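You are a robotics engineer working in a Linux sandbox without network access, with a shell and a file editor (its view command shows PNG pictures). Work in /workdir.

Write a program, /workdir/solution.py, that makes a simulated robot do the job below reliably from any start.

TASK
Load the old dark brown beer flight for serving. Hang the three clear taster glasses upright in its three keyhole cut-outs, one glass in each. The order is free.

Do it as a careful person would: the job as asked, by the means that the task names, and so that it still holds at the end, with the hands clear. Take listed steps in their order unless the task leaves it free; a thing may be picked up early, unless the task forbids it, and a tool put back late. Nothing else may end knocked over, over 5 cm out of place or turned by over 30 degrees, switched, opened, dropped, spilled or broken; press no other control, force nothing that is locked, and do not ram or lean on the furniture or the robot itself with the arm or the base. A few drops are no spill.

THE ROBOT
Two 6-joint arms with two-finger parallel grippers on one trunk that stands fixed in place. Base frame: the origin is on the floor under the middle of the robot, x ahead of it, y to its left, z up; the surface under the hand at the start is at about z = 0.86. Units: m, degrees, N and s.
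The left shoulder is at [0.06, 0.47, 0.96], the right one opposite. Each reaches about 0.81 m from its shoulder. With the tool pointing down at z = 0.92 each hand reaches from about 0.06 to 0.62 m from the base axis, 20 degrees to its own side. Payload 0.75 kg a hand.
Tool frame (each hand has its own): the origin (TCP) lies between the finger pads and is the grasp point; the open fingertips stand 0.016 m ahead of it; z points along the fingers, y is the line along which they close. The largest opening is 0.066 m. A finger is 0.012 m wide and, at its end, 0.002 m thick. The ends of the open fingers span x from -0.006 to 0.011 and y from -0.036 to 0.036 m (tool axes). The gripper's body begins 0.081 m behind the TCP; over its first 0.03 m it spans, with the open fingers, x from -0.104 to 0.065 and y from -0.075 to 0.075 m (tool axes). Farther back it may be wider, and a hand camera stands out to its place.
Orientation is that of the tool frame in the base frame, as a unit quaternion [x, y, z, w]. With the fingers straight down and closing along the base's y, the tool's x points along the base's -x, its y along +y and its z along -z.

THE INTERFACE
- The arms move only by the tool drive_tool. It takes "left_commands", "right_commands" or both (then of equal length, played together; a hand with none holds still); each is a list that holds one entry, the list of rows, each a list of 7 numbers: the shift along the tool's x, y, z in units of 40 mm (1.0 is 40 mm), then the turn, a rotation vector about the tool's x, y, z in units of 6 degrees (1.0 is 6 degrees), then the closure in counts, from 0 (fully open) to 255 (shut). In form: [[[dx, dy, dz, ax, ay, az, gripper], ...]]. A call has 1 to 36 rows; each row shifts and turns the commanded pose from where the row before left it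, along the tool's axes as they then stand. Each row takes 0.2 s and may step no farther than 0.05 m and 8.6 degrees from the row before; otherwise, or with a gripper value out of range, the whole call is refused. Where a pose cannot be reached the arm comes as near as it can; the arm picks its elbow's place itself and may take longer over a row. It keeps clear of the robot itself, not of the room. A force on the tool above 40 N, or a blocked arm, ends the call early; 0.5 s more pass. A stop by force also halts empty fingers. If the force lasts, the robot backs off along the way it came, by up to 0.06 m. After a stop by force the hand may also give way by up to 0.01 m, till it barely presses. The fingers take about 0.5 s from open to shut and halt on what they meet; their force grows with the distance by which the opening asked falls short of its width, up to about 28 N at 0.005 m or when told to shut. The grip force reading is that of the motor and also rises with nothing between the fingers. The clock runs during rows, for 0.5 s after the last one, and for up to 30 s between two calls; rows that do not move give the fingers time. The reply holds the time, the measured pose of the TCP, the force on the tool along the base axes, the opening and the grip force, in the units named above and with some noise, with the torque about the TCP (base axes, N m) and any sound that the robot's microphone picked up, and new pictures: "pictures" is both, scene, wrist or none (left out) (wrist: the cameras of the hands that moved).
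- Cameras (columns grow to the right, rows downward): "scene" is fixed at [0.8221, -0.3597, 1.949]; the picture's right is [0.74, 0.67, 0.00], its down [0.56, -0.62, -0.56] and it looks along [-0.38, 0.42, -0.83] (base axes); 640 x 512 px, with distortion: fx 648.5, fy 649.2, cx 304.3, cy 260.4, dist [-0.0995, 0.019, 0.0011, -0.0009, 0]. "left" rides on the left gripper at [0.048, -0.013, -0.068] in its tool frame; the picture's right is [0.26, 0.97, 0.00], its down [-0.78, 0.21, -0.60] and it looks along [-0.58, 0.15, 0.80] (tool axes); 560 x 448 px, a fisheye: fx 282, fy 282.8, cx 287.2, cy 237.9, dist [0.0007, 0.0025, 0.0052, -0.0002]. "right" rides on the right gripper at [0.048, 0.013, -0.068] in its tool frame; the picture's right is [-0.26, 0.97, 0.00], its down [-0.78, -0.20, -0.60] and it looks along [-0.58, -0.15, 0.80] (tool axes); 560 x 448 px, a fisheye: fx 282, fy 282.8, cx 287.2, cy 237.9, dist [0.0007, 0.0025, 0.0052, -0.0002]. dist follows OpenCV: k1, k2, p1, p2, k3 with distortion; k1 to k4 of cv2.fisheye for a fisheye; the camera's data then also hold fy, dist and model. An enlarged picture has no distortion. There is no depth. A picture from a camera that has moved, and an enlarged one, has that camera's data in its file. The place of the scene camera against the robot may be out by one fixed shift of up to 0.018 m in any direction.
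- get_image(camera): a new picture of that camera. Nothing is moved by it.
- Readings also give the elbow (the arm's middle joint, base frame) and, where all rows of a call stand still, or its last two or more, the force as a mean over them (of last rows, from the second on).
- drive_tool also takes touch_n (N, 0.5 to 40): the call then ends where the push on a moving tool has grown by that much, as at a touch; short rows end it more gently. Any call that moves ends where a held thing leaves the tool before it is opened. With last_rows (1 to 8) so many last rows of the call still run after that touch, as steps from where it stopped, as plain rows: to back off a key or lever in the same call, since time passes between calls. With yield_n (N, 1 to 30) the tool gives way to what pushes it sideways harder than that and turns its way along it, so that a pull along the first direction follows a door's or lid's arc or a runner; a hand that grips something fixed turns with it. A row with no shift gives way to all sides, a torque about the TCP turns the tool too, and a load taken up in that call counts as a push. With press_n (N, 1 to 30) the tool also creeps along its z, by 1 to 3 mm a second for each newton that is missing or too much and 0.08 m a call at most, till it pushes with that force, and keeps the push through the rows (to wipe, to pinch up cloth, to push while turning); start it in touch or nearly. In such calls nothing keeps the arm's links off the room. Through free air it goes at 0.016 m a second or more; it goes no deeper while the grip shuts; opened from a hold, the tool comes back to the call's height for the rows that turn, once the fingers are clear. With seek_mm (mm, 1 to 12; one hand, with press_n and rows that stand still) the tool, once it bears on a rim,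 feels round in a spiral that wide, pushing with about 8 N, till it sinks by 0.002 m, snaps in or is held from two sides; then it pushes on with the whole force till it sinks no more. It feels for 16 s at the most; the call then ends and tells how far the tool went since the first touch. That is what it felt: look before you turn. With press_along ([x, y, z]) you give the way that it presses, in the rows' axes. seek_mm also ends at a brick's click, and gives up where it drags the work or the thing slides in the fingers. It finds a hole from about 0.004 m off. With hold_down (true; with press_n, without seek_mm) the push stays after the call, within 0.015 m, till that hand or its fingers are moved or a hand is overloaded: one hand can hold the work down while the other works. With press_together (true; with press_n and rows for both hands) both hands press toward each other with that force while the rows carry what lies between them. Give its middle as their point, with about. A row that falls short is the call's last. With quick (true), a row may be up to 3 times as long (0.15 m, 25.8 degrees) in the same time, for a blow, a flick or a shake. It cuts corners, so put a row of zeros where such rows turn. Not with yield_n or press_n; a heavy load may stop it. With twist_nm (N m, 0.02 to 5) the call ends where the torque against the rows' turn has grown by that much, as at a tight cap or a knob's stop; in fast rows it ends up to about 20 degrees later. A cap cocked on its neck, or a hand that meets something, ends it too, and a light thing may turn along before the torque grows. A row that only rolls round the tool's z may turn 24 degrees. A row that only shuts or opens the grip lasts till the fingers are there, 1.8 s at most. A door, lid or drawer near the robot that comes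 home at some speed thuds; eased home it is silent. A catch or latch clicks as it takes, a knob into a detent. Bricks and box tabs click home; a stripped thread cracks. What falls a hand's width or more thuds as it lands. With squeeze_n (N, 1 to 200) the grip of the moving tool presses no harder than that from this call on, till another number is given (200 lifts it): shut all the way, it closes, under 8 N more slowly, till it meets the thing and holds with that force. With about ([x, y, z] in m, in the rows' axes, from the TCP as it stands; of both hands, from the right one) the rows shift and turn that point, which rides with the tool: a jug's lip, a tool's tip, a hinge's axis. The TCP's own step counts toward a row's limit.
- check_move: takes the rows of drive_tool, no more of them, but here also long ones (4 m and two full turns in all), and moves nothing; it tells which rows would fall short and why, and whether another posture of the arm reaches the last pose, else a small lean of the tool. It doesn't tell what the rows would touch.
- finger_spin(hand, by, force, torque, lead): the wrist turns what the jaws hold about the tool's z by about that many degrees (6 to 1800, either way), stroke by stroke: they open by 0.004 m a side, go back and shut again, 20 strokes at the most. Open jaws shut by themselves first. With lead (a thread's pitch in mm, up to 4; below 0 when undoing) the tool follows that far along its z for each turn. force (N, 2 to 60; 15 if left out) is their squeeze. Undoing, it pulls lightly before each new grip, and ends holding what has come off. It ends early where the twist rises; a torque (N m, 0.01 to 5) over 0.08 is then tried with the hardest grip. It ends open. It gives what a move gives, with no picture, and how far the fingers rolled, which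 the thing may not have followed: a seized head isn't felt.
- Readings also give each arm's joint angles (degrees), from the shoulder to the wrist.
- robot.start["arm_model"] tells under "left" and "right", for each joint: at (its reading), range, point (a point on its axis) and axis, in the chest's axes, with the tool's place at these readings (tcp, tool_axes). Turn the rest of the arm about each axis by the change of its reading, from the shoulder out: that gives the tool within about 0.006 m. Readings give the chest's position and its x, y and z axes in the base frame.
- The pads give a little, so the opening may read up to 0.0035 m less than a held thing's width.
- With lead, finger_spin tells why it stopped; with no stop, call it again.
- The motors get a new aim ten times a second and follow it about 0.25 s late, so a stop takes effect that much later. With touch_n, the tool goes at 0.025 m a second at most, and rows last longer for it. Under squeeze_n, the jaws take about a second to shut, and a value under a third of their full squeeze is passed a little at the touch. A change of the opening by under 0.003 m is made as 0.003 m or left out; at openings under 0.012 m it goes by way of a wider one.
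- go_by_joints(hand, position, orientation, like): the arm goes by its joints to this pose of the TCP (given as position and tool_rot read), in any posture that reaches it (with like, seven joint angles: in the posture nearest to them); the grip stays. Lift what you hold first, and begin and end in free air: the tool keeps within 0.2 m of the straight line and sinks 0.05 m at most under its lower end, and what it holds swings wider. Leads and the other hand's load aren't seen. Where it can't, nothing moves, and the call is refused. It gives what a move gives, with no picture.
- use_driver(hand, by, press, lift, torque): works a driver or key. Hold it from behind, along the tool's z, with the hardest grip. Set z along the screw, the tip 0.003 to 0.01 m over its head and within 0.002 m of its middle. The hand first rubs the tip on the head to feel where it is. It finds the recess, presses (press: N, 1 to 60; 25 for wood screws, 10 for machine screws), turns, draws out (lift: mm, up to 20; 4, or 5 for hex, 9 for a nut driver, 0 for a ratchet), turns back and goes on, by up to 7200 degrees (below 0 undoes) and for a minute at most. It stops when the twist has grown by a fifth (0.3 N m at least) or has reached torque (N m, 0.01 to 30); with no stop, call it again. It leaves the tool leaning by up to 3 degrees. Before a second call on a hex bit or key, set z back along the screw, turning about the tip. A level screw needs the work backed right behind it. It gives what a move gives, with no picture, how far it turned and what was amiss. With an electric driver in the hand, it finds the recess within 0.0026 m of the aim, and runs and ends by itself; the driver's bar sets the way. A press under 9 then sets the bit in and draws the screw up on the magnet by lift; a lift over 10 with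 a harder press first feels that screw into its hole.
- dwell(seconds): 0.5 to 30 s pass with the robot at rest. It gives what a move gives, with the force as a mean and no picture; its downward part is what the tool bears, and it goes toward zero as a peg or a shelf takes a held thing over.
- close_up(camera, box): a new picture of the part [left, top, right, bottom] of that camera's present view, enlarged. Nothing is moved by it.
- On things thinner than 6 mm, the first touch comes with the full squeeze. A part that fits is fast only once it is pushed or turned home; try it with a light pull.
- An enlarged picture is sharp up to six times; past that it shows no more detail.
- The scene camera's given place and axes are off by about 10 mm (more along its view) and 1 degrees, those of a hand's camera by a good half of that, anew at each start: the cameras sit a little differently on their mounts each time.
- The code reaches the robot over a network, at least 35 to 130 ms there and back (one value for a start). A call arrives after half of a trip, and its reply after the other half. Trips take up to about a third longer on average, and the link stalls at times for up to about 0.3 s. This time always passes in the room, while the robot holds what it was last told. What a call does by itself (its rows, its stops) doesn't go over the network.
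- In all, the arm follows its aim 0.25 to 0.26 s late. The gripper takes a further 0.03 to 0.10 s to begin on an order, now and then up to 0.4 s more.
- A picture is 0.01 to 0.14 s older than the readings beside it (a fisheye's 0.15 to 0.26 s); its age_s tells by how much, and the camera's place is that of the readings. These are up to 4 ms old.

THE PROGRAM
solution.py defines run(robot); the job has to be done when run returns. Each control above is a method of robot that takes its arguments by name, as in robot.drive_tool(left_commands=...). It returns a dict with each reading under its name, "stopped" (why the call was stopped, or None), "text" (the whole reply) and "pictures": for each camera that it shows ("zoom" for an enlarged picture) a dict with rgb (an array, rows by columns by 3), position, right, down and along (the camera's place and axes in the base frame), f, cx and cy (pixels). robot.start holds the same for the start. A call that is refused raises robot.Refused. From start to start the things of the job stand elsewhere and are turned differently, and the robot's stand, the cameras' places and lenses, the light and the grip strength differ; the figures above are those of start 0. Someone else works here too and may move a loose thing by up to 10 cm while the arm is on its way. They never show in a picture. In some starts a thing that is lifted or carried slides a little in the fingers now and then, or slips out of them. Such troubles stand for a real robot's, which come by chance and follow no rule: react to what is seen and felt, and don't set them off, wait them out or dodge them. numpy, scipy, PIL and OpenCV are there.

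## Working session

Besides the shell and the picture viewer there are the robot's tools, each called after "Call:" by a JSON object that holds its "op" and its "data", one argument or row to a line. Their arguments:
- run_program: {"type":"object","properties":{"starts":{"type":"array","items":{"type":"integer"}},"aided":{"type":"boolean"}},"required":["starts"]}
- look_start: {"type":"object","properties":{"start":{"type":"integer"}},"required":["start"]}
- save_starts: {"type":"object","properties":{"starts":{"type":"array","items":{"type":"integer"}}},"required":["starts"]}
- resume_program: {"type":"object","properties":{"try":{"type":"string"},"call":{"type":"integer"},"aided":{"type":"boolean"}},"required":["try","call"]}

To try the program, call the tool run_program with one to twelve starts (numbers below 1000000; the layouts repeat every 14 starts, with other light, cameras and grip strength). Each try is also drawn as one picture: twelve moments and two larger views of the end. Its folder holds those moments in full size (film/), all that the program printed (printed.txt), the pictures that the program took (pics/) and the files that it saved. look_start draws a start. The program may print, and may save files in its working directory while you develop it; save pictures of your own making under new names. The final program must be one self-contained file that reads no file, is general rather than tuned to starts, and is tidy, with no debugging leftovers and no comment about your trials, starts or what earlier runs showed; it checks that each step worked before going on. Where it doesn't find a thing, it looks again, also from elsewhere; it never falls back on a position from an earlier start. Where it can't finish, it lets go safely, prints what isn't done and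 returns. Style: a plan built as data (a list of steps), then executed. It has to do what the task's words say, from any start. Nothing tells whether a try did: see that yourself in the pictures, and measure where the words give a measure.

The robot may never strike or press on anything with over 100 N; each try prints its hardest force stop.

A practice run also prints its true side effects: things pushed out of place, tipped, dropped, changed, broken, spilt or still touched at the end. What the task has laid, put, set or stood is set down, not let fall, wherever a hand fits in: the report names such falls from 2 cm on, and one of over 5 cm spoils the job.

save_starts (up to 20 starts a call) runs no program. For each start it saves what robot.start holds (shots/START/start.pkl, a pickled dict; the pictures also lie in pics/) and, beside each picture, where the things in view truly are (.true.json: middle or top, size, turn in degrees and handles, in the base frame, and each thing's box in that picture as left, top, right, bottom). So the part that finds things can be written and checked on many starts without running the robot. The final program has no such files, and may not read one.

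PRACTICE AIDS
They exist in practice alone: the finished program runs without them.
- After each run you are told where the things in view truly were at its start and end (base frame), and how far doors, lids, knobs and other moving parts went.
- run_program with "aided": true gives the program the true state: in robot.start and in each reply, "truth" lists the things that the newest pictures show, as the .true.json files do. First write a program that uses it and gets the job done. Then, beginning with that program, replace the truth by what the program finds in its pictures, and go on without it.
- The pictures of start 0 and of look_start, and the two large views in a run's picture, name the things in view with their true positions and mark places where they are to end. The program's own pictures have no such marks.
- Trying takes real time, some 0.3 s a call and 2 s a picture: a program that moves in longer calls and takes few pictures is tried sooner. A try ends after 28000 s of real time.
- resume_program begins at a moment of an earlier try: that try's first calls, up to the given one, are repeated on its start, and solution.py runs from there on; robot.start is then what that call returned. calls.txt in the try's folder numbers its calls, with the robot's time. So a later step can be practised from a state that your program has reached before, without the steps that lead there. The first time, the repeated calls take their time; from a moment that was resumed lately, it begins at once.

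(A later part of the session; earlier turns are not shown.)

View /tmp/m.png

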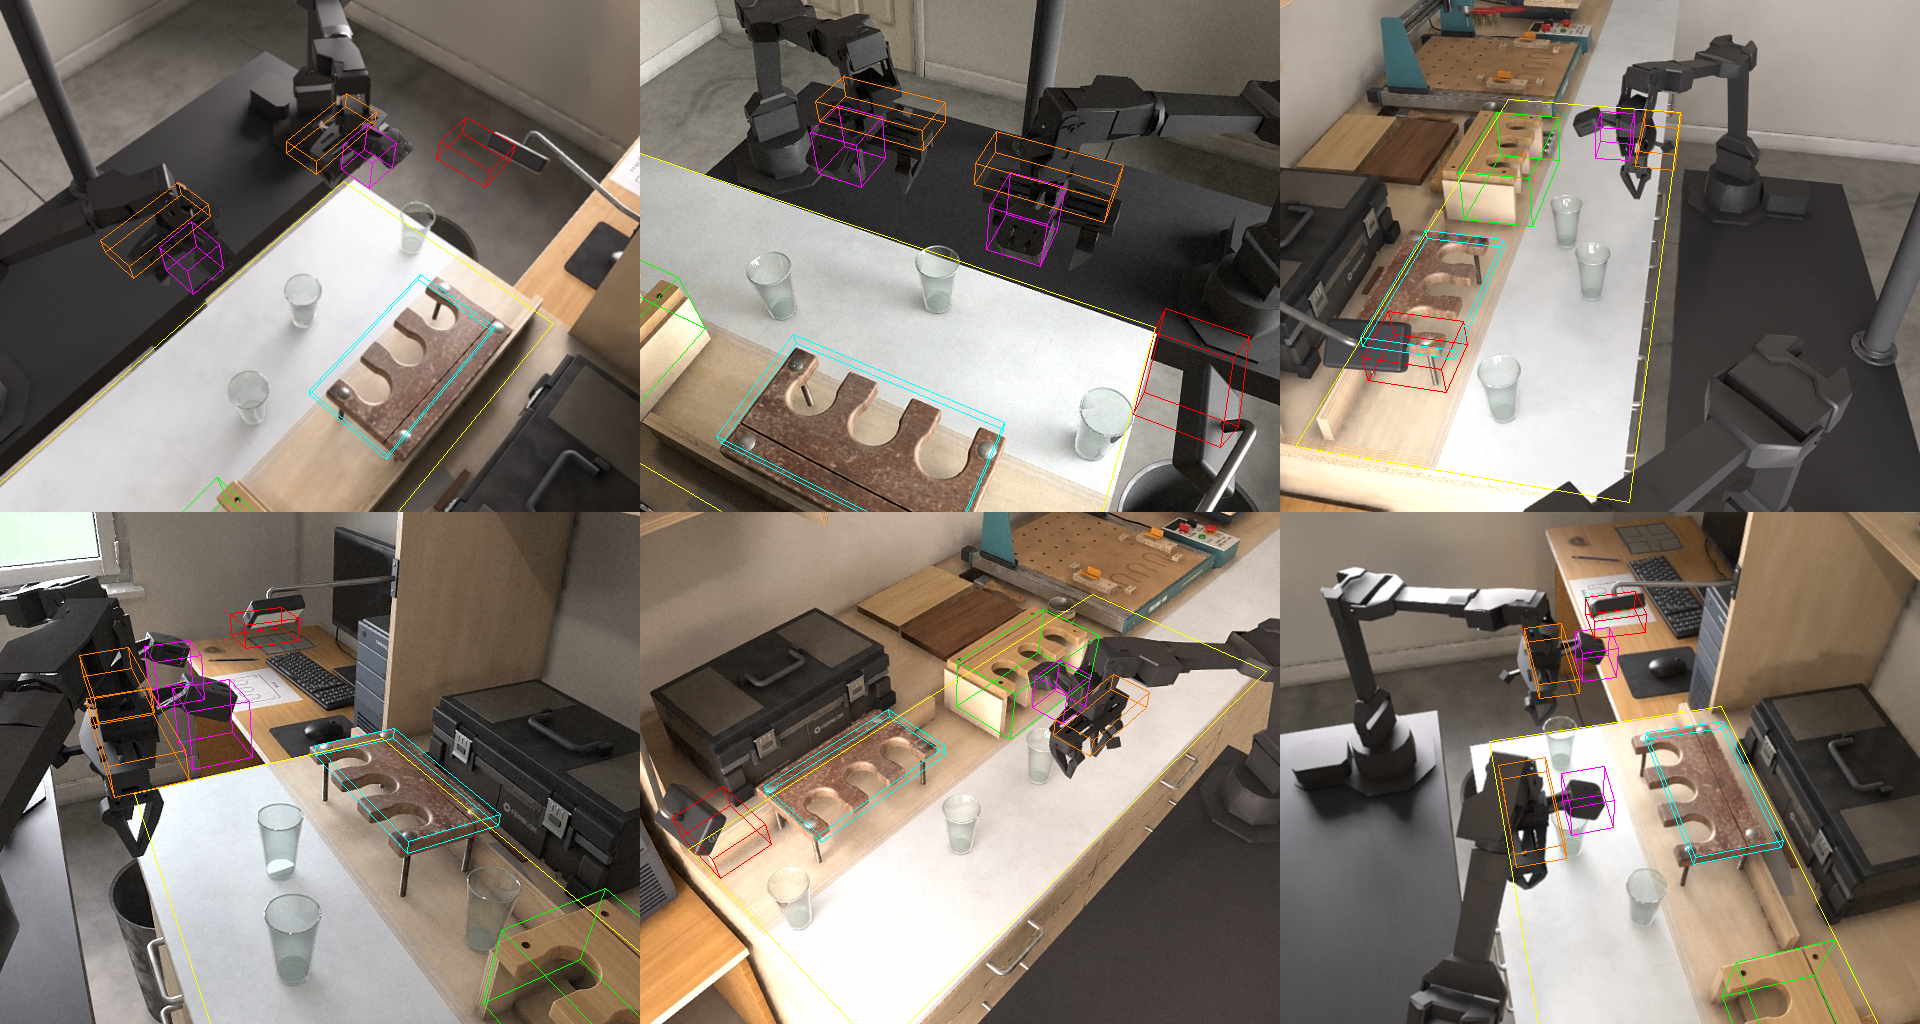

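```bash
cd /workdir; cat > dev/arm.py <<'EOF'
import itertools
import numpy as np
from scipy.spatial.transform import Rotation as Rot

UP = np.array([0.0, 0.0, 1.0])
def heading(az): return np.array([np.cos(az), np.sin(az), 0.0])
def tool_axes(az, pitch):
    z = np.cos(pitch) * heading(az) - np.sin(pitch) * UP
    y = heading(az + np.pi / 2)
    return np.stack([np.cross(y, z), y, z], 1)

class Stopped(Exception): pass

class Arm:
    LAG = np.radians([[0.22, 0.7, 0.4, 0.4, 0, 0.3], [-0.22, -0.45, -0.45, -0.25, 0, -0.3]])
    def __init__(self, link, side):
        self.link, self.side = link, side
        model = link.robot.start['arm_model'][side]
        pts = np.array(model['point'])
        self.shoulder = pts[1] + link.robot.start['chest position']
        self.upper, self.fore, self.hand = (np.linalg.norm(a - b) for a, b in ((pts[3], pts[1]), (pts[5], pts[3]), (np.array(model['tcp']), pts[5])))
        self.aim = self.pose()
        self.lag = self.LAG.copy()
        self.grip = 0
    def pose(self):
        s = self.link.state
        return np.array(s[self.side + '_position']), Rot.from_quat(s[self.side + '_tool_rot']).as_matrix()
    def width(self): return self.link.state[self.side + '_width']
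    def bearing(self, p): return np.arctan2(p[1] - self.shoulder[1], p[0] - self.shoulder[0])
    def stance(self, p, pitch, swing=0.0, roll=0.0):
        return np.array(p, float), tool_axes(self.bearing(p) + swing, pitch) @ Rot.from_rotvec(roll * UP).as_matrix()
    def stretch(self, pose): return np.linalg.norm(pose[0] - self.hand * pose[1][:, 2] - self.shoulder)
    def joints(self, pose):
        p, R = pose
        d = p - self.hand * R[:, 2] - self.shoulder
        az = np.arctan2(d[1], d[0])
        bend = np.arccos(np.clip((d @ d - self.upper ** 2 - self.fore ** 2) / (2 * self.upper * self.fore), -1, 1))
        rise = np.arctan2(d[2], np.hypot(d[0], d[1])) + np.arctan2(self.fore * np.sin(bend), self.upper + self.fore * np.cos(bend))
        return np.r_[az, rise, bend, Rot.from_matrix(tool_axes(az, bend - rise).T @ R).as_euler('YXZ')]
    def place(self, q):
        fore = tool_axes(q[0], q[2] - q[1])
        R = fore @ Rot.from_euler('YXZ', q[3:]).as_matrix()
        return self.shoulder + self.upper * tool_axes(q[0], -q[1])[:, 2] + self.fore * fore[:, 2] + self.hand * R[:, 2], R
    def send(self, poses, **options):
        rows, (p, R) = [], self.aim
        for p1, R1 in poses:
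            rows.append([*(R.T @ (p1 - p) / 0.04), *(Rot.from_matrix(R.T @ R1).as_rotvec(degrees=True) / 6), self.grip])
            p, R = p1, R1
        for i in range(0, len(rows), 36):
            reply = self.link.call('drive_tool', **{self.side + '_commands': [np.array(rows[i:i + 36], float).tolist()]}, **options)
            self.aim = poses[:i + 36][-1]
            if reply['stopped']:
                print('STOPPED', reply['text'])
                self.aim = self.pose()
                raise Stopped(reply['stopped'])
    def spread(self, qs, step, turn=0.09):
        out = [qs[0]]
        for a, b in zip(qs, qs[1:]):
            probe = [self.place(a + (b - a) * t) for t in np.linspace(0, 1, 5)]
            n = max(max(np.linalg.norm(v[0] - u[0]) / step, Rot.from_matrix(u[1].T @ v[1]).magnitude() / turn) for u, v in zip(probe, probe[1:]))
            n = max(1, int(np.ceil(4 * n)))
            out += [a + (b - a) * k / n for k in range(1, n + 1)]
        return out
    def follow(self, qs, step):
        here = self.joints(self.pose())
        path = self.spread([here] + list(qs), step)
        lag, way, rows = self.joints(self.aim) - here, np.zeros(6), []
        for a, b in zip(path, path[1:]):
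            moving = np.abs(b - a) > np.radians(0.03)
            moving[4] = False
            way = np.where(moving, np.sign(b - a), way)
            new = np.where(moving, np.where(b > a, *self.lag), lag); new[4] = 0
            if not rows and np.abs(new - lag).max() > np.radians(0.3):
                rows.append(a + lag + 0.85 * (new - lag))
            lag = new
            rows.append(b + lag)
        poses = [self.place(q) for q in rows]
        self.send(poses + poses[-1:])
        seen = rows[-1] - self.joints(self.pose())
        self.link.trace.append((self.side, path[-1], way, seen, rows[-1] - path[-1], self.link.state[self.side + '_joint angles'], self.grip, step))
        for k, sign in enumerate((1, -1)):
            self.lag[k] = np.where(way == sign, np.clip(seen, self.LAG[k] - 0.02, self.LAG[k] + 0.02), self.lag[k])
    def travel(self, *poses, step=0.025):
        self.follow([self.joints(p) for p in poses], step)
    def glide(self, *goals, step=0.008, tol=0.001, tries=4):
        qs, (p, R) = [], self.pose()
        for p1, R1 in goals:
            n = max(1, int(np.ceil(np.linalg.norm(p1 - p) / step * 1.05)))
            a, b = self.joints((p, R)), self.joints((p1, R1))
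            turn = Rot.from_matrix(R.T @ R1).as_rotvec()
            for t in np.arange(1, n + 1) / n:
                q = self.joints((p + (p1 - p) * t, R @ Rot.from_rotvec(turn * t).as_matrix()))
                qs.append(q)
            p, R = p1, R1
        self.follow(qs, step)
        errs=[np.round((self.pose()[0] - p)*1000,1).tolist()]
        for _ in range(tries):
            if np.linalg.norm(self.pose()[0] - p) < tol: break
            self.follow(qs[-1:], step); errs.append(np.round((self.pose()[0] - p)*1000,1).tolist())
        self.errs=errs
    def set_grip(self, closure, **options):
        self.grip = closure
        self.send([self.aim] * 4, **options)
EOF
cat > solution.py <<'EOF'
import sys; sys.path.insert(0,'/workdir/dev')
import pickle, json
from arm import *
np.set_printoptions(precision=4,suppress=True,linewidth=200)
rad=np.radians
class Link:
    def __init__(s,robot): s.robot=robot; s.state=robot.start; s.log=[('start',robot.start)]; s.trace=[]; s.n=0; s.truth=robot.start['truth']
    def call(s,name,tag=None,**kw):
        r=getattr(s.robot,name)(**kw); s.n+=1
        if 'left_position' in r: s.state=r
        if r.get('pictures'):
            s.truth=r['truth']; s.log.append((tag,dict(s.state,**r)))
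        for k in r:
            if 'sound' in k or 'heard' in k: print('SOUND',k,r[k])
        return r
    def pic(s,cam,tag): return s.call('get_image',tag=tag,camera=cam)
    def glasses(s): return [t for t in s.truth if 'glass' in t['name']]
    def near(s,p): return min(s.glasses(),key=lambda t:np.linalg.norm(np.array(t['centre'])[:2]-p[:2])+0.3*abs(t['centre'][2]-p[2]))
def run(robot):
    L=Link(robot)
    try: main(L)
    except Stopped:
        L.pic('scene','stop'); print(L.glasses()); L.call('dwell',seconds=2); L.pic('scene','stop'); L.pic('left','stop'); L.pic('right','stop'); print(L.glasses())
    finally: pickle.dump((L.log,L.trace),open('log.pkl','wb'))
def park(A):
    s=1 if A.side=='left' else -1
    p=A.shoulder+0.27*heading(rad(-10*s)); p[2]=1.10
    A.travel(A.stance(p,rad(70)))
def main(L):
    arms={s:Arm(L,s) for s in ('left','right')}
    for A in arms.values():
        p,R=A.pose(); A.travel(A.stance(p+[0,0,0.02],rad(80))); park(A)
    L.pic('scene','park')
    hs=[t for t in L.truth if 'keyhole' in t['name']][0]
    H0=np.array(hs['top'])+[0,{'first':-0.09,'second':0,'third':0.09}[hs['name'].split()[3]],0]
    G=sorted([np.array(t['centre']) for t in L.glasses()],key=lambda g:-g[1]); print(G,H0)
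    Hs=[H0+[0,0.09,0],H0,H0-[0,0.09,0]]
    far=np.hypot(*(Hs[2][:2]-arms['right'].shoulder[:2]))>0.74
    if far: plan=[('left',G[1],2),('left',G[0],1),('left',G[2],0)]
    else: plan=[('left',G[0],1),('left',G[1],0),('right',G[2],2)] if np.hypot(*(G[1][:2]-arms['left'].shoulder[:2]))<0.7 else [('left',G[0],1),('right',G[1],2)]
    if far and G[2][0]>0.55: plan=plan[:2]
    front=H0[0]-0.05
    for n,(side,g,h) in enumerate(plan):
        A=arms[side]; pitch=rad(30); H=Hs[h]; swing=0
        if g[0]>front+0.03: swing=rad(5)-A.bearing(g)
        def say(tag):
            t=L.near(A.pose()[0]-[0,0,0.03])
            print(f"{n} {tag:6s} #{L.n} t={L.state['time']} p={A.pose()[0]} w={A.width()} g={t['centre']} tilt={t['tilt']} J={L.state[side+'_joint angles'][4:]} errs={getattr(A,'errs','')}"); A.errs=''
        def shot(tag): L.pic(side,tag); say(tag)
        def at(c,back,z,pitch=pitch,swing=swing):
            az=A.bearing(c)+swing
            return np.array([c[0],c[1],z])-back*heading(az),tool_axes(az,pitch)
        for attempt in range(3):
            gate=max(0.07,(g[0]-front+0.13)/np.cos(A.bearing(g)+swing))
            A.travel(at(g,gate,1.055,rad(60))); shot('look')
            g1=np.array(L.near(g)['centre'])
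            if np.linalg.norm(g1-g)>0.005: print('MOVED',g,g1); g=g1; continue
            A.travel(at(g,gate,1.03)); A.glide(at(g,gate,0.94),at(g,0.06,0.935),step=0.015,tol=0.003); shot('pre')
            g1=np.array(L.near(g)['centre'])
            if np.linalg.norm(g1-g)>0.005: print('MOVED',g,g1); g=g1; A.glide((A.pose()[0]+[0,0,0.1],A.pose()[1]),tol=0.01); continue
            break
        A.glide(at(g,0.03,0.935)); shot('near')
        A.glide(at(g,0.0,0.935),at(g,0,0.944),step=0.006); shot('in')
        A.set_grip(255,squeeze_n=15); shot('shut')
        if gate>0.08: A.glide(at(g,0,0.96),at(g,gate,0.96),at(g,gate,1.065),step=0.015,tol=0.01)
        else: A.glide(at(g,0,1.065),step=0.015,tol=0.01)
        shot('lift')
        A.travel(at(H,0.09,1.065,swing=0),step=0.02); shot('face')
        A.glide(at(H,0.05,1.065,swing=0),tol=0.003); shot('face2')
        def off(): return np.array(L.near(A.pose()[0]-[0,0,0.03])['centre'])-A.pose()[0]
        for t in L.truth:
            if 'keyhole' in t['name'] and ['first','second','third'][h] in t['name']:
                if np.linalg.norm(np.array(t['top'])-H)>0.003: print('FLIGHT MOVED',t)
                H=np.array(t['top'])
        def over(z): 
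            return A.stance(np.array([H[0],H[1],z+0.0525])-off(),pitch)
        A.glide(over(0.977)); shot('over')
        A.glide(over(0.94)); shot('mid')
        A.glide(over(0.909),step=0.005,tries=2); shot('seat')
        A.set_grip(0); shot('open')
        p,R=A.pose(); d=heading(A.bearing(p))
        A.glide((p-0.02*d,R),(p-0.04*d+0.005*UP,R),(p-0.08*d+0.03*UP,R),step=0.006,tol=0.01); shot('back')
        A.travel(A.stance(p-0.16*d+0.09*UP,rad(50))); shot('check')
        if n+1==len(plan) or plan[n+1][0]!=side: park(A)
        L.pic('scene','after')
    print([(t['centre'],t['tilt']) for t in L.glasses()])
EOF
```

```text
(no output)
```

Call:
{"op": "run_program", "data": {
  "starts": [0,1],
  "aided": true
}}

```text
start 0: the program crashed; ended at 18 s after 10 calls; force stops 0; side effects: none; picture: runs/004_start0/film.png
truly, at the start (base frame, m): taster glass middle [0.443, 0.336, 0.913], turned 38.0 degrees; old beer flight first keyhole top [0.602, 0.19, 0.906], turned -90.0 degrees; taster glass middle [0.394, 0.067, 0.913], turned 132.0 degrees; old beer flight second keyhole top [0.602, 0.1, 0.906], turned -90.0 degrees; taster glass middle [0.457, -0.13, 0.913], turned -159.0 degrees; old beer flight third keyhole top [0.601, 0.01, 0.906], turned -90.0 degrees; grimy carriage bolt middle [0.577, 0.234, 0.917], turned -90.0 degrees; small-headed carriage bolt middle [0.575, -0.033, 0.917], turned -90.0 degrees; old beer flight middle [0.633, 0.1, 0.959], turned -90.0 degrees; grimy carriage bolt middle [0.693, 0.233, 0.917], turned -90.0 degrees; top tool drawer middle [0.452, 0.069, 0.713], slid to 0.0 (shut 0.0, open 0.36)
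truly, at the end (base frame, m): taster glass middle [0.443, 0.336, 0.913], turned 38.0 degrees; old beer flight first keyhole top [0.602, 0.19, 0.906], turned -90.0 degrees; taster glass middle [0.394, 0.067, 0.913], turned 132.0 degrees; old beer flight second keyhole top [0.602, 0.1, 0.906], turned -90.0 degrees; taster glass middle [0.457, -0.13, 0.913], turned -159.0 degrees; old beer flight third keyhole top [0.601, 0.01, 0.906], turned -90.0 degrees; work light button middle [0.51, 0.418, 1.153], slid to -0.0 (shut 0.0, open 0.002); grimy carriage bolt middle [0.577, 0.234, 0.917], turned -90.0 degrees; oak flight board middle [0.63, -0.4, 0.975], turned -90.0 degrees; grimy carriage bolt middle [0.693, 0.233, 0.917], turned -90.0 degrees; assembly cradle middle [0.63, -0.4, 0.912], turned -90.0 degrees; old beer flight middle [0.633, 0.1, 0.959], turned -90.0 degrees; new carriage bolt middle [0.59, -0.575, 0.868], turned -90.0 degrees; new carriage bolt middle [0.59, -0.609, 0.868], turned -90.0 degrees; new carriage bolt middle [0.59, -0.643, 0.868], turned -90.0 degrees; top tool drawer middle [0.452, 0.069, 0.713], slid to 0.0 (shut 0.0, open 0.36)
truly, parts that move: top tool drawer slides from 0 (shut) to 360 (open) mm: 0 at the start, 0 to 0 on the way, 0 at the end; top supply drawer slides from 0 (shut) to 360 (open) mm: 0 at the start, 0 to 0 on the way, 0 at the end; work light button slides from 0 (shut) to 2 (open) mm: -0 at the start, -0 to -0 on the way, -0 at the end
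[array([0.443, 0.336, 0.913]), array([0.394, 0.067, 0.913]), array([ 0.457, -0.13 ,  0.913])] [0.602 0.1   0.906]
0 look   #7 t=14.5 p=[0.3776 0.3583 1.0552] w=0.066 g=[0.443, 0.336, 0.913] tilt=0 J=[0.7, 53.9, -0.2] errs=
Traceback (most recent call last):
  File "solution.py", line 21, in run
    try: main(L)
         ~~~~^^^
  File "solution.py", line 58, in main
    A.travel(at(g,gate,1.03)); A.glide(at(g,gate,0.94),at(g,0.06,0.935),step=0.015,tol=0.003); shot('pre')
                               ~~~~~~~^^^^^^^^^^^^^^^^^^^^^^^^^^^^^^^^^^^^^^^^^^^^^^^^^^^^^^^
  File "/workdir/dev/arm.py", line 99, in glide
    self.follow(qs[-1:], step); errs.append(np.round((self.pose()[0] - p)*1000,1).tolist())
    ~~~~~~~~~~~^^^^^^^^^^^^^^^
  File "/workdir/dev/arm.py", line 78, in follow
    self.send(poses + poses[-1:])
    ~~~~~~~~~^^^^^^^^^^^^^^^^^^^^
  File "/workdir/dev/arm.py", line 50, in send
    reply = self.link.call('drive_tool', **{self.side + '_commands': [np.array(rows[i:i + 36], float).tolist()]}, **options)
  File "solution.py", line 9, in call
    r=getattr(s.robot,name)(**kw); s.n+=1
Refused: row 1 steps farther than a row can; nothing moved

start 1: the program ran to its end; ended at 180 s after 140 calls; force stops 0; side effects: none; picture: runs/004_start1/film.png
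truly, at the start (base frame, m): taster glass middle [0.35, 0.194, 0.913], turned -177.0 degrees; old beer flight first keyhole top [0.552, 0.24, 0.906], turned -90.0 degrees; taster glass middle [0.414, -0.008, 0.913], turned 177.0 degrees; old beer flight second keyhole top [0.552, 0.15, 0.906], turned -90.0 degrees; taster glass middle [0.406, -0.144, 0.913], turned -101.0 degrees; old beer flight third keyhole top [0.551, 0.06, 0.906], turned -90.0 degrees; grimy carriage bolt middle [0.527, 0.284, 0.917], turned -90.0 degrees; small-headed carriage bolt middle [0.525, 0.017, 0.917], turned -90.0 degrees; old beer flight middle [0.583, 0.15, 0.959], turned -90.0 degrees; grimy carriage bolt middle [0.643, 0.283, 0.917], turned -90.0 degrees; top tool drawer middle [0.402, 0.119, 0.713], slid to 0.0 (shut 0.0, open 0.36); grimy carriage bolt middle [0.641, 0.025, 0.917], turned -90.0 degrees; oak flight board middle [0.58, -0.35, 0.975], turned -90.0 degrees
truly, at the end (base frame, m): taster glass middle [0.55, 0.239, 0.961], turned -154.0 degrees; old beer flight first keyhole top [0.55, 0.239, 0.906], turned -89.0 degrees; taster glass middle [0.55, 0.148, 0.96], turned -152.0 degrees; old beer flight second keyhole top [0.551, 0.148, 0.906], turned -89.0 degrees; taster glass middle [0.551, 0.058, 0.963], turned -88.0 degrees; old beer flight third keyhole top [0.551, 0.058, 0.906], turned -89.0 degrees; oak flight board middle [0.58, -0.35, 0.975], turned -90.0 degrees; grimy carriage bolt middle [0.524, 0.283, 0.917], turned -89.0 degrees; new carriage bolt middle [0.54, -0.525, 0.868], turned -90.0 degrees; assembly cradle middle [0.58, -0.35, 0.912], turned -90.0 degrees; new carriage bolt middle [0.54, -0.559, 0.868], turned -90.0 degrees; new carriage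 bolt middle [0.54, -0.593, 0.868], turned -90.0 degrees; new carriage bolt middle [0.54, -0.627, 0.868], turned -90.0 degrees; grimy carriage bolt middle [0.64, 0.282, 0.917], turned -89.0 degrees; old beer flight middle [0.582, 0.149, 0.959], turned -89.0 degrees
truly, parts that move: top tool drawer slides from 0 (shut) to 360 (open) mm: 0 at the start, 0 to 0 on the way, 0 at the end; top supply drawer slides from 0 (shut) to 360 (open) mm: 0 at the start, 0 to 0 on the way, 0 at the end; first toolbox latch turns from 0 (shut) to 80 (open) degrees: -0 at the start, -0 to -0 on the way, -0 at the end; second toolbox latch turns from 0 (shut) to 80 (open) degrees: -0 at the start, -0 to -0 on the way, -0 at the end; toolbox handle turns from 0 (shut) to 90 (open) degrees: -0 at the start, -0 to -0 on the way, -0 at the end; toolbox lid turns from 0 (shut) to 100 (open) degrees: -0 at the start, -0 to -0 on the way, -0 at the end
, -0.2, 2.2]]
1 open   #88 t=113.2 p=[0.5482 0.2353 0.9892] w=0.066 g=[0.551, 0.239, 0.962] tilt=2 J=[29.7, 1.0, -29.7] errs=
1 back   #91 t=119.0 p=[0.4732 0.268  1.0186] w=0.066 g=[0.55, 0.239, 0.961] tilt=7 J=[14.9, 5.5, -15.2] errs=[[-7.3, -4.0, 8.4], [-2.9, -2.0, -0.6]]
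1 check  #93 t=121.0 p=[0.4073 0.2986 1.0906] w=0.066 g=[0.55, 0.239, 0.961] tilt=7 J=[1.7, 46.0, -1.7] errs=
2 look   #97 t=126.6 p=[ 0.3524 -0.1935  1.0571] w=0.066 g=[0.406, -0.144, 0.913] tilt=0 J=[0.3, 53.5, 0.0] errs=
2 pre    #101 t=132.5 p=[ 0.3621 -0.1832  0.936 ] w=0.066 g=[0.406, -0.144, 0.913] tilt=0 J=[-0.1, -19.4, 0.4] errs=[[-7.2, 5.5, -2.4], [-0.2, 2.0, 1.0]]
2 near   #105 t=136.3 p=[ 0.3841 -0.1636  0.9348] w=0.066 g=[0.406, -0.144, 0.913] tilt=0 J=[-0.5, -17.7, 0.3] errs=[[1.6, -0.5, -0.6], [-0.8, 1.6, -0.2], [-0.1, 1.0, -0.2]]
2 in     #111 t=143.5 p=[ 0.4053 -0.1438  0.9443] w=0.066 g=[0.408, -0.141, 0.913] tilt=1 J=[-0.4, -14.3, 0.2] errs=[[-0.3, -0.9, -3.7], [-0.6, 0.7, 1.7], [0.5, -0.7, 1.6], [0.0, -1.4, -1.6], [-0.7, 0.2, 0.3]]
2 shut   #113 t=145.1 p=[ 0.4056 -0.1437  0.9455] w=0.0612 g=[0.407, -0.14, 0.914] tilt=2 J=[-0.8, -14.4, 0.3] errs=
2 lift   #115 t=147.9 p=[ 0.4055 -0.1438  1.0651] w=0.0612 g=[0.407, -0.141, 1.034] tilt=2 J=[-0.4, 10.5, 0.6] errs=[[-0.5, 0.2, 0.1]]
2 face   #117 t=150.7 p=[ 0.4919 -0.0063  1.0614] w=0.0612 g=[0.494, -0.003, 1.03] tilt=3 J=[-0.6, 19.9, 0.1] errs=
2 face2  #119 t=153.1 p=[0.5179 0.0237 1.0661] w=0.0612 g=[0.519, 0.026, 1.035] tilt=3 J=[-0.6, 26.0, 0.1] errs=[[-0.1, 0.3, 1.1]]
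2 over   #122 t=156.4 p=[0.5504 0.0563 1.061 ] w=0.0612 g=[0.552, 0.059, 1.03] tilt=2 J=[-0.4, 33.9, 0.3] errs=[[1.9, 0.1, -1.7], [0.5, 0.6, 0.4]]
2 mid    #128 t=162.4 p=[0.5488 0.0565 1.019 ] w=0.0612 g=[0.55, 0.06, 0.988] tilt=2 J=[-0.2, 25.9, 0.2] errs=[[-0.1, -0.0, -3.9], [-0.1, -0.7, -6.8], [0.5, -0.7, -5.8], [0.1, 1.3, -2.7], [-0.6, 1.2, -4.5]]
2 seat   #132 t=167.1 p=[0.5501 0.0548 0.9947] w=0.0612 g=[0.551, 0.058, 0.963] tilt=2 J=[-0.3, 21.5, 0.3] errs=[[1.1, 1.3, 12.0], [0.1, 0.3, 2.6], [0.3, 0.3, 2.2]]
2 open   #134 t=169.1 p=[0.5502 0.055  0.9948] w=0.066 g=[0.551, 0.058, 0.963] tilt=2 J=[-0.3, 21.2, 0.2] errs=
2 back   #136 t=173.5 p=[ 0.4939 -0.0057  1.0179] w=0.066 g=[0.551, 0.058, 0.963] tilt=2 J=[1.5, 13.2, -1.6] errs=[[-1.7, -2.2, -6.9]]
2 check  #138 t=175.5 p=[ 0.4404 -0.0636  1.085 ] w=0.066 g=[0.551, 0.058, 0.963] tilt=2 J=[0.2, 49.9, -0.2] errs=
[([0.55, 0.239, 0.961], 7), ([0.55, 0.148, 0.96], 2), ([0.551, 0.058, 0.963], 2)]
```

```bash
cd /workdir; cut -c1-260 runs/004_start1/printed.txt | head -31; python3 - <<'EOF'
import pickle, numpy as np
np.set_printoptions(precision=2,suppress=True,linewidth=220)
log,tr=pickle.load(open('runs/004_start1/log.pkl','rb'))
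for side,q,way,seen,used,J,grip,step in tr[4:48]:
    print(side[0],np.degrees(q[:4]).round(1),way[:4].astype(int),'used',np.degrees(used[[0,1,2,3,5]]),'seen',np.degrees(seen),grip,step)
EOF
```

```text
[array([0.35 , 0.194, 0.913]), array([ 0.414, -0.008,  0.913]), array([ 0.406, -0.144,  0.913])] [0.552 0.15  0.906]
0 look   #7 t=16.2 p=[0.2971 0.2422 1.0572] w=0.066 g=[0.35, 0.194, 0.913] tilt=0 J=[0.2, 54.0, 0.5] errs=
0 pre    #10 t=20.9 p=[0.3045 0.2354 0.9334] w=0.066 g=[0.35, 0.194, 0.913] tilt=0 J=[-0.1, -19.5, 0.0] errs=[[-2.0, 0.0, -1.6]]
0 near   #15 t=26.5 p=[0.3274 0.2149 0.9352] w=0.066 g=[0.35, 0.194, 0.913] tilt=0 J=[-0.1, -20.3, -0.3] errs=[[0.0, -0.4, -1.7], [0.2, -1.0, -1.2], [0.1, -1.4, 0.0], [-0.9, 0.2, 0.2]]
0 in     #18 t=30.0 p=[0.3503 0.1943 0.9439] w=0.066 g=[0.356, 0.191, 0.913] tilt=1 J=[0.3, -17.5, -0.3] errs=[[0.3, 1.1, -2.1], [0.3, 0.3, -0.1]]
0 shut   #20 t=31.8 p=[0.3499 0.1939 0.9449] w=0.0618 g=[0.357, 0.191, 0.914] tilt=2 J=[0.7, -17.5, -0.3] errs=
0 lift   #22 t=34.6 p=[0.3504 0.1954 1.062 ] w=0.0618 g=[0.355, 0.191, 1.031] tilt=2 J=[-0.1, 11.1, 0.3] errs=[[0.4, 1.4, -3.0]]
0 face   #24 t=37.0 p=[0.4777 0.201  1.0598] w=0.0618 g=[0.483, 0.199, 1.029] tilt=3 J=[1.4, 11.4, -1.4] errs=
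0 face2  #26 t=39.2 p=[0.5095 0.1776 1.065 ] w=0.0618 g=[0.515, 0.175, 1.034] tilt=3 J=[2.2, 13.0, -2.1] errs=[[-0.6, 0.3, 0.0]]
0 over   #32 t=46.0 p=[0.5462 0.1532 1.0598] w=0.0618 g=[0.552, 0.151, 1.029] tilt=2 J=[1.8, 14.2, -1.8] errs=[[-1.5, -2.3, -0.7], [-1.7, -3.4, 0.7], [-1.2, -0.8, -1.5], [-0.4, 0.5, -1.3], [-0.3, 0.6, -0.7]]
0 mid    #34 t=48.0 p=[0.5457 0.1523 1.024 ] w=0.0618 g=[0.552, 0.15, 0.993] tilt=2 J=[1.3, 7.5, -1.3] errs=[[-0.5, 0.1, 0.7]]
0 seat   #38 t=52.3 p=[0.5457 0.1504 0.9923] w=0.0618 g=[0.552, 0.149, 0.961] tilt=2 J=[4.5, 2.6, -4.6] errs=[[-0.6, -1.1, 2.8], [-1.0, -1.1, 0.1], [0.0, -1.9, -0.2]]
0 open   #40 t=54.7 p=[0.5457 0.1502 0.9923] w=0.066 g=[0.552, 0.149, 0.96] tilt=2 J=[6.2, 2.6, -6.0] errs=
0 back   #42 t=59.1 p=[0.4808 0.1937 1.0241] w=0.066 g=[0.552, 0.149, 0.96] tilt=2 J=[12.3, 3.0, -12.6] errs=[[1.9, -0.5, 1.8]]
0 check  #44 t=61.1 p=[0.4124 0.2387 1.0862] w=0.066 g=[0.552, 0.149, 0.96] tilt=2 J=[1.2, 43.8, -1.5] errs=
1 look   #47 t=64.0 p=[0.3692 0.0461 1.0567] w=0.066 g=[0.414, -0.008, 0.913] tilt=0 J=[-0.1, 58.1, 0.5] errs=
1 pre    #50 t=68.5 p=[0.3783 0.0424 0.9353] w=0.066 g=[0.414, -0.008, 0.913] tilt=0 J=[0.1, -11.1, -0.3] errs=[[0.0, 2.2, 0.3]]
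1 near   #56 t=75.1 p=[0.3965 0.0161 0.9352] w=0.066 g=[0.414, -0.008, 0.913] tilt=0 J=[-1.9, -8.4, 1.7] errs=[[0.1, -0.5, -2.8], [-0.6, -0.0, -3.5], [0.5, 0.2, 1.5], [0.4, -0.1, 1.1], [0.4, -0.0, 0.2]]
1 in     #61 t=80.7 p=[ 0.4143 -0.0082  0.9449] w=0.066 g=[0.415, -0.008, 0.913] tilt=1 J=[2.4, -4.1, -2.2] errs=[[-1.6, 0.5, -3.6], [-0.7, -0.8, 0.5], [-0.3, -1.0, 1.9], [0.3, -0.2, 0.9]]
1 shut   #63 t=82.3 p=[ 0.4137 -0.0084  0.9439] w=0.0607 g=[0.415, -0.007, 0.913] tilt=2 J=[-0.6, -3.9, 0.6] errs=
1 lift   #65 t=85.1 p=[ 0.4144 -0.0056  1.0604] w=0.0606 g=[0.414, -0.006, 1.03] tilt=2 J=[1.3, 15.9, -1.0] errs=[[0.4, 2.4, -4.6]]
1 face   #67 t=89.3 p=[0.4704 0.2784 1.0651] w=0.0592 g=[0.473, 0.281, 1.038] tilt=2 J=[6.0, 10.6, -5.7] errs=
1 face2  #70 t=92.7 p=[0.5062 0.2594 1.0636] w=0.0592 g=[0.509, 0.262, 1.037] tilt=2 J=[4.6, 10.7, -4.7] errs=[[2.2, -1.4, 2.0], [-0.5, -1.8, -1.4]]
1 over   #76 t=99.6 p=[0.5496 0.2347 1.0566] w=0.0592 g=[0.552, 0.238, 1.03] tilt=3 J=[2.8, 11.2, -2.9] errs=[[-2.2, -3.1, -0.4], [-1.9, -4.6, -0.3], [-1.7, -2.5, -1.6], [-1.1, -2.6, -0.3], [-0.6, -1.7, 0.5]]
1 mid    #82 t=106.3 p=[0.5498 0.2323 1.0209] w=0.0592 g=[0.553, 0.236, 0.994] tilt=3 J=[10.7, 4.2, -10.7] errs=[[-0.4, -3.6, 0.7], [-1.4, -3.5, -0.7], [-1.2, -2.7, 0.0], [-1.5, -2.6, 0.4], [-0.8, -3.4, 1.8]]
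1 seat   #86 t=110.6 p=[0.5478 0.2351 0.9906] w=0.0592 g=[0.551, 0.239, 0.964] tilt=2 J=[29.9, 1.1, -29.9] errs=[[-0.1, -0.8, 9.8], [-1.3, 0.1, 3.1], [-2.0, -0.2, 2.2]]
1 open   #88 t=113.2 p=[0.5482 0.2353 0.9892] w=0.066 g=[0.551, 0.239, 0.962] tilt=2 J=[29.7, 1.0, -29.7] errs=
1 back   #91 t=119.0 p=[0.4732 0.268  1.0186] w=0.066 g=[0.55, 0.239, 0.961] tilt=7 J=[14.9, 5.5, -15.2] errs=[[-7.3, -4.0, 8.4], [-2.9, -2.0, -0.6]]
1 check  #93 t=121.0 p=[0.4073 0.2986 1.0906] w=0.066 g=[0.55, 0.239, 0.961] tilt=7 J=[1.7, 46.0, -1.7] errs=
2 look   #97 t=126.6 p=[ 0.3524 -0.1935  1.0571] w=0.066 g=[0.406, -0.144, 0.913] tilt=0 J=[0.3, 53.5, 0.0] errs=
2 pre    #101 t=132.5 p=[ 0.3621 -0.1832  0.936 ] w=0.066 g=[0.406, -0.144, 0.913] tilt=0 J=[-0.1, -19.4, 0.4] errs=[[-7.2, 5.5, -2.4], [-0.2, 2.0, 1.0]]
l [-43.6 102.9 108.6  54.2] [-1 -1  1 -1] used [-0.22 -0.45  0.3  -0.4  -0.3 ] seen [ 0.   -1.21 -0.1  -0.02 -0.07  0.44] 0 0.025
l [-43.6 113.4 135.1   8.3] [ 1  1  1 -1] used [-0.8   0.74 -0.1  -0.02  0.23] seen [ 0.03  0.44  0.13 -0.11  0.04  0.26] 0 0.025
l [-43.6  94.8 144.8 -20. ] [ 1 -1 -1 -1] used [ 0.03 -1.21 -0.45 -0.11  0.26] seen [ 0.06 -1.31 -0.57 -0.6  -0.35  0.09] 0 0.015
l [-43.6  88.9 139.3 -20.3] [ 0 -1 -1 -1] used [ 0.06 -1.31 -0.57 -0.6   0.44] seen [ 0.05 -0.89 -0.63 -0.13 -0.1   0.41] 0 0.008
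l [-43.6  88.9 139.3 -20.3] [ 0  1 -1  1] used [ 0.05  0.44 -0.63  0.4   0.41] seen [ 0.33  0.69 -0.28 -0.21  0.37  0.5 ] 0 0.008
l [-43.6  88.9 139.3 -20.3] [ 1  1  1 -1] used [ 0.06  0.69  0.13 -0.13  0.26] seen [ 0.18  0.81  0.43 -0.48 -0.03  0.08] 0 0.008
l [-43.6  88.9 139.3 -20.3] [ 1  1  1 -1] used [ 0.18  0.81  0.43 -0.48  0.5 ] seen [ 0.23  0.64  0.27 -0.44 -0.05  0.19] 0 0.008
l [-43.6  85.4 132.9 -17.4] [ 0  1 -1  1] used [ 0.23  0.64 -0.28 -0.21  0.19] seen [ 0.09  0.89 -0.41 -0.04  0.02  0.14] 0 0.006
l [-43.6  85.4 132.9 -17.4] [-1  1 -1  1] used [ 0.    0.89 -0.41 -0.04  0.14] seen [-0.13  0.91 -0.42 -0.   -0.15  0.13] 0 0.006
l [-43.6 100.8 119.4  11.4] [ 0  1 -1  1] used [ 0.16  0.91 -0.42 -0.    0.08] seen [ 0.02  1.   -0.9   0.47  0.09  0.27] 255 0.015
l [-33.   82.4 101.6  10.9] [ 1 -1 -1  0] used [ 0.23 -0.89 -0.9   0.47  0.27] seen [-0.19 -0.45 -0.89 -0.05 -0.39  0.24] 255 0.02
l [-33.   75.3  92.9  12.4] [-1 -1 -1  1] used [-0.13 -0.45 -0.89  0.47  0.24] seen [-0.32 -0.51 -0.71 -0.2  -0.52  0.44] 255 0.008
l [-33.1  67.1  82.8  14.3] [-1 -1 -1  1] used [-0.32 -0.51 -0.71 -0.2   0.27] seen [ 0.03 -0.47 -0.79 -0.09  0.23  0.46] 255 0.008
l [-33.1  67.1  82.8  14.3] [ 1  1 -1  1] used [-0.19  1.   -0.79 -0.09  0.46] seen [ 0.02  1.07 -0.48 -0.45 -0.47  0.36] 255 0.008
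l [-33.1  67.1  82.8  14.3] [ 1  1  1 -1] used [ 0.02  1.07  0.27 -0.44  0.13] seen [ 0.06  1.06  0.03 -0.31 -0.27  0.04] 255 0.008
l [-33.1  67.1  82.8  14.3] [ 1  0 -1  1] used [ 0.06  1.06 -0.48 -0.45  0.04] seen [-0.08  1.03 -0.73 -0.32 -0.34  0.23] 255 0.008
l [-33.1  67.1  82.8  14.3] [-1  0 -1  1] used [ 0.03  1.03 -0.73 -0.32  0.36] seen [-0.1   0.96 -0.98 -0.12 -0.28  0.36] 255 0.008
l [-33.2  64.8  87.1   7.7] [-1 -1  1 -1] used [-0.1  -0.47  0.03 -0.31  0.36] seen [-0.13 -0.62 -0.15 -0.11 -0.14  0.39] 255 0.008
l [-33.2  62.5  90.1   2.4] [ 0 -1  1 -1] used [-0.13 -0.62 -0.15 -0.11  0.39] seen [-0.01 -0.85 -0.15  0.01 -0.02  0.6 ] 255 0.005
l [-33.2  62.5  90.1   2.4] [ 1 -1  0  1] used [-0.08 -0.85 -0.15 -0.12  0.36] seen [ 0.08 -0.9  -0.21 -0.08  0.03  0.53] 255 0.005
l [-33.2  62.5  90.1   2.4] [ 1 -1 -1  1] used [ 0.08 -0.9  -0.98 -0.08  0.53] seen [ 0.14 -0.71 -0.78 -0.02 -0.27  0.5 ] 255 0.005
l [-33.2  78.4 105.6   2.7] [0 1 1 1] used [ 0.12  1.06 -0.15 -0.02  0.83] seen [-0.11  1.22  0.28 -0.06 -0.4   0.25] 0 0.006
l [-33.4  91.   96.9  44.2] [-1  1 -1  1] used [-0.13  1.22 -0.78 -0.06  0.23] seen [-0.59  0.79 -0.79  0.3  -0.8  -0.44] 0 0.025
l [-53.5  66.   68.2  57.8] [-1 -1 -1  1] used [-0.59 -0.71 -0.79  0.3  -0.44] seen [-0.2  -0.7  -0.49  0.12 -0.04  0.05] 0 0.025
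l [-53.5  75.1  99.9   5.2] [ 1  1  1 -1] used [0.14 0.79 0.28 0.01 0.5 ] seen [-0.01  1.25  0.09 -0.22 -0.26 -0.05] 0 0.025
l [-53.5  63.4 104.9 -11.5] [ 0 -1 -1 -1] used [-0.01 -0.7  -0.49 -0.22  0.05] seen [-0.15 -1.04 -0.71 -0.65  0.   -0.05] 0 0.015
l [-53.5  59.   97.7  -8.6] [-1 -1 -1  1] used [-0.2  -1.04 -0.71  0.12 -0.05] seen [-0.02 -0.66 -0.63  0.25  0.42  0.17] 0 0.008
l [-53.5  59.   97.7  -8.6] [1 1 1 1] used [-0.01  1.25  0.09  0.25 -0.05] seen [0.12 1.56 0.13 0.   0.22 0.18] 0 0.008
l [-53.5  59.   97.7  -8.6] [ 1  1  1 -1] used [ 0.12  1.56  0.13 -0.65  0.18] seen [-0.01  1.43  0.06 -0.39 -0.24  0.17] 0 0.008
l [-53.5  59.   97.7  -8.6] [-1 -1 -1  1] used [-0.02 -0.66 -0.63  0.    0.17] seen [-0.18 -0.71 -0.68  0.31 -0.39 -0.07] 0 0.008
l [-53.5  59.   97.7  -8.6] [-1 -1 -1  1] used [-0.18 -0.71 -0.68  0.31 -0.05] seen [-0.31 -0.72 -0.55  0.04 -0.28 -0.03] 0 0.008
l [-53.5  55.5  89.6  -4.1] [ 0  1 -1  1] used [-0.31  1.43 -0.55  0.04 -0.03] seen [-0.27  1.59 -0.92  0.31 -0.15  0.15] 0 0.006
l [-53.5  55.5  89.6  -4.1] [ 1  1 -1  1] used [-0.01  1.59 -0.92  0.31  0.17] seen [ 0.01  1.57 -0.77  0.03 -0.23  0.13] 0 0.006
l [-53.5  55.5  89.6  -4.1] [ 0  0  1 -1] used [ 0.01  1.57  0.06 -0.39 -0.03] seen [ 0.03  1.49 -0.01  0.14 -0.17 -0.27] 0 0.006
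l [-53.5  55.5  89.6  -4.1] [ 0 -1 -1  1] used [ 0.03 -0.72 -0.77  0.03 -0.27] seen [ 0.1  -0.75 -0.68 -0.01  0.21  0.  ] 0 0.006
l [-53.5  64.8  78.6  16.2] [ 0  1 -1  1] used [ 0.13  1.57 -0.68 -0.01 -0.16] seen [-0.16  1.54 -1.42  0.34 -0.35  0.1 ] 255 0.015
l [-25.   90.5 110.1  10.3] [ 1  1  1 -1] used [ 0.01  1.54 -0.01  0.14  0.1 ] seen [-0.49  1.51  0.03 -0.02 -1.07  0.33] 255 0.02
l [-25.   83.1 102.3  10.8] [-1 -1 -1  1] used [-0.31 -0.75 -1.42  0.34  0.13] seen [-0.6  -0.43 -0.73  0.1  -0.81  0.27] 255 0.008
l [-25.   83.1 102.3  10.8] [-1  1  1 -1] used [-0.6   1.51  0.03 -0.02  0.27] seen [-0.69  1.66 -0.07  0.21 -0.73  0.18] 255 0.008
l [-25.5  73.6  92.6  11. ] [-1 -1 -1  1] used [-0.69 -0.43 -0.73  0.1   0.18] seen [-0.56 -0.51 -0.89  0.13 -0.72  0.18] 255 0.008
l [-25.5  73.6  92.6  11. ] [ 1 -1 -1  0] used [-0.49 -0.51 -0.89  0.13  0.18] seen [-0.29 -0.42 -0.78  0.01 -0.87  0.33] 255 0.008
l [-25.5  73.6  92.6  11. ] [ 1  1  1 -1] used [-0.29  1.66 -0.07  0.21  0.18] seen [-0.31  1.71 -0.16  0.09 -0.93  0.3 ] 255 0.008
l [-25.5  73.6  92.6  11. ] [ 0  1 -1 -1] used [-0.31  1.71 -0.78  0.09  0.3 ] seen [-0.36  1.78 -0.66 -0.13 -0.92  0.39] 255 0.008
l [-25.5  73.6  92.6  11. ] [-1  1  1 -1] used [-0.56  1.78 -0.16 -0.13  0.39] seen [-0.53  1.78 -0.05 -0.25 -0.44  0.26] 255 0.008
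```

```bash
cd /workdir; python3 - <<'EOF'
import pickle, numpy as np
np.set_printoptions(precision=2,suppress=True,linewidth=220)
log,tr=pickle.load(open('runs/004_start0/log.pkl','rb'))
for side,q,way,seen,used,J,grip,step in tr:
    print(side[0],np.degrees(q).round(1),way[:4].astype(int),'used',np.degrees(used[[0,1,2,3,5]]),'seen',np.degrees(seen),J)
EOF
cat runs/004_start0/calls.txt
```

```text
l [-39.1  84.1  75.7  88.4   0.    0. ] [ 0  1  1 -1] used [ 0.    0.7   0.4  -0.25  0.3 ] seen [ 0.04  0.86  0.28 -0.03  0.12  0.33] [39.1, -5.1, 0.0, 87.0, -0.1, 88.2, -0.1]
l [-10.  108.3 101.2  77.1   0.    0. ] [ 1  1  1 -1] used [ 0.22  0.86  0.28 -0.03  0.33] seen [-0.55  0.6   0.69 -0.56 -0.64 -0.69] [9.2, -29.7, 0.0, 111.9, 0.7, 77.8, -1.2]
r [60.6 67.3 54.8 92.5 -0.  -0. ] [ 0  1  1 -1] used [-0.04  0.7   0.4  -0.25 -0.3 ] seen [-0.09  1.    0.18 -0.13 -0.15 -0.08] [60.7, 11.7, 0.0, 66.3, -0.2, 92.4, -0.3]
r [ 10.  108.3 101.2  77.1   0.    0. ] [-1  1  1 -1] used [-0.22  1.    0.18 -0.13 -0.08] seen [ 1.32  0.6   0.49 -0.3   1.53  0.74] [8.5, -29.9, 0.0, 112.1, 1.5, 77.4, -1.2]
l [-19.3 101.7 107.8  53.9   0.    0. ] [-1 -1  1 -1] used [-0.22 -0.45  0.69 -0.56 -0.3 ] seen [-0.45 -0.31  0.81 -0.49 -0.54 -0.05] [19.1, -22.9, 0.0, 119.0, 0.7, 53.9, -0.2]
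l [-19.3 112.  134.3   7.7   0.    0. ] [-1  1  1 -1] used [-0.45  0.6   0.81 -0.49  0.33] seen [-0.37  0.38  0.3  -0.33 -0.67  0.13] [19.4, -33.5, 0.0, 146.0, 4.6, 7.7, -4.8]
l [-19.3  93.5 143.8 -20.3   0.    0. ] [ 0 -1 -1 -1] used [-0.37 -0.31 -0.45 -0.33  0.13] seen [  0.17 -17.04   5.81 -22.91  -0.69  -0.04] [19.8, -31.6, 0.0, 148.7, 15.4, 2.6, -15.6]
1 2.6 s drive_tool
2 5.1 s drive_tool
3 8.5 s drive_tool
4 12.7 s drive_tool
5 12.7 s get_image
6 14.5 s drive_tool
7 14.5 s get_image
8 16.7 s drive_tool
9 17.8 s drive_tool
```

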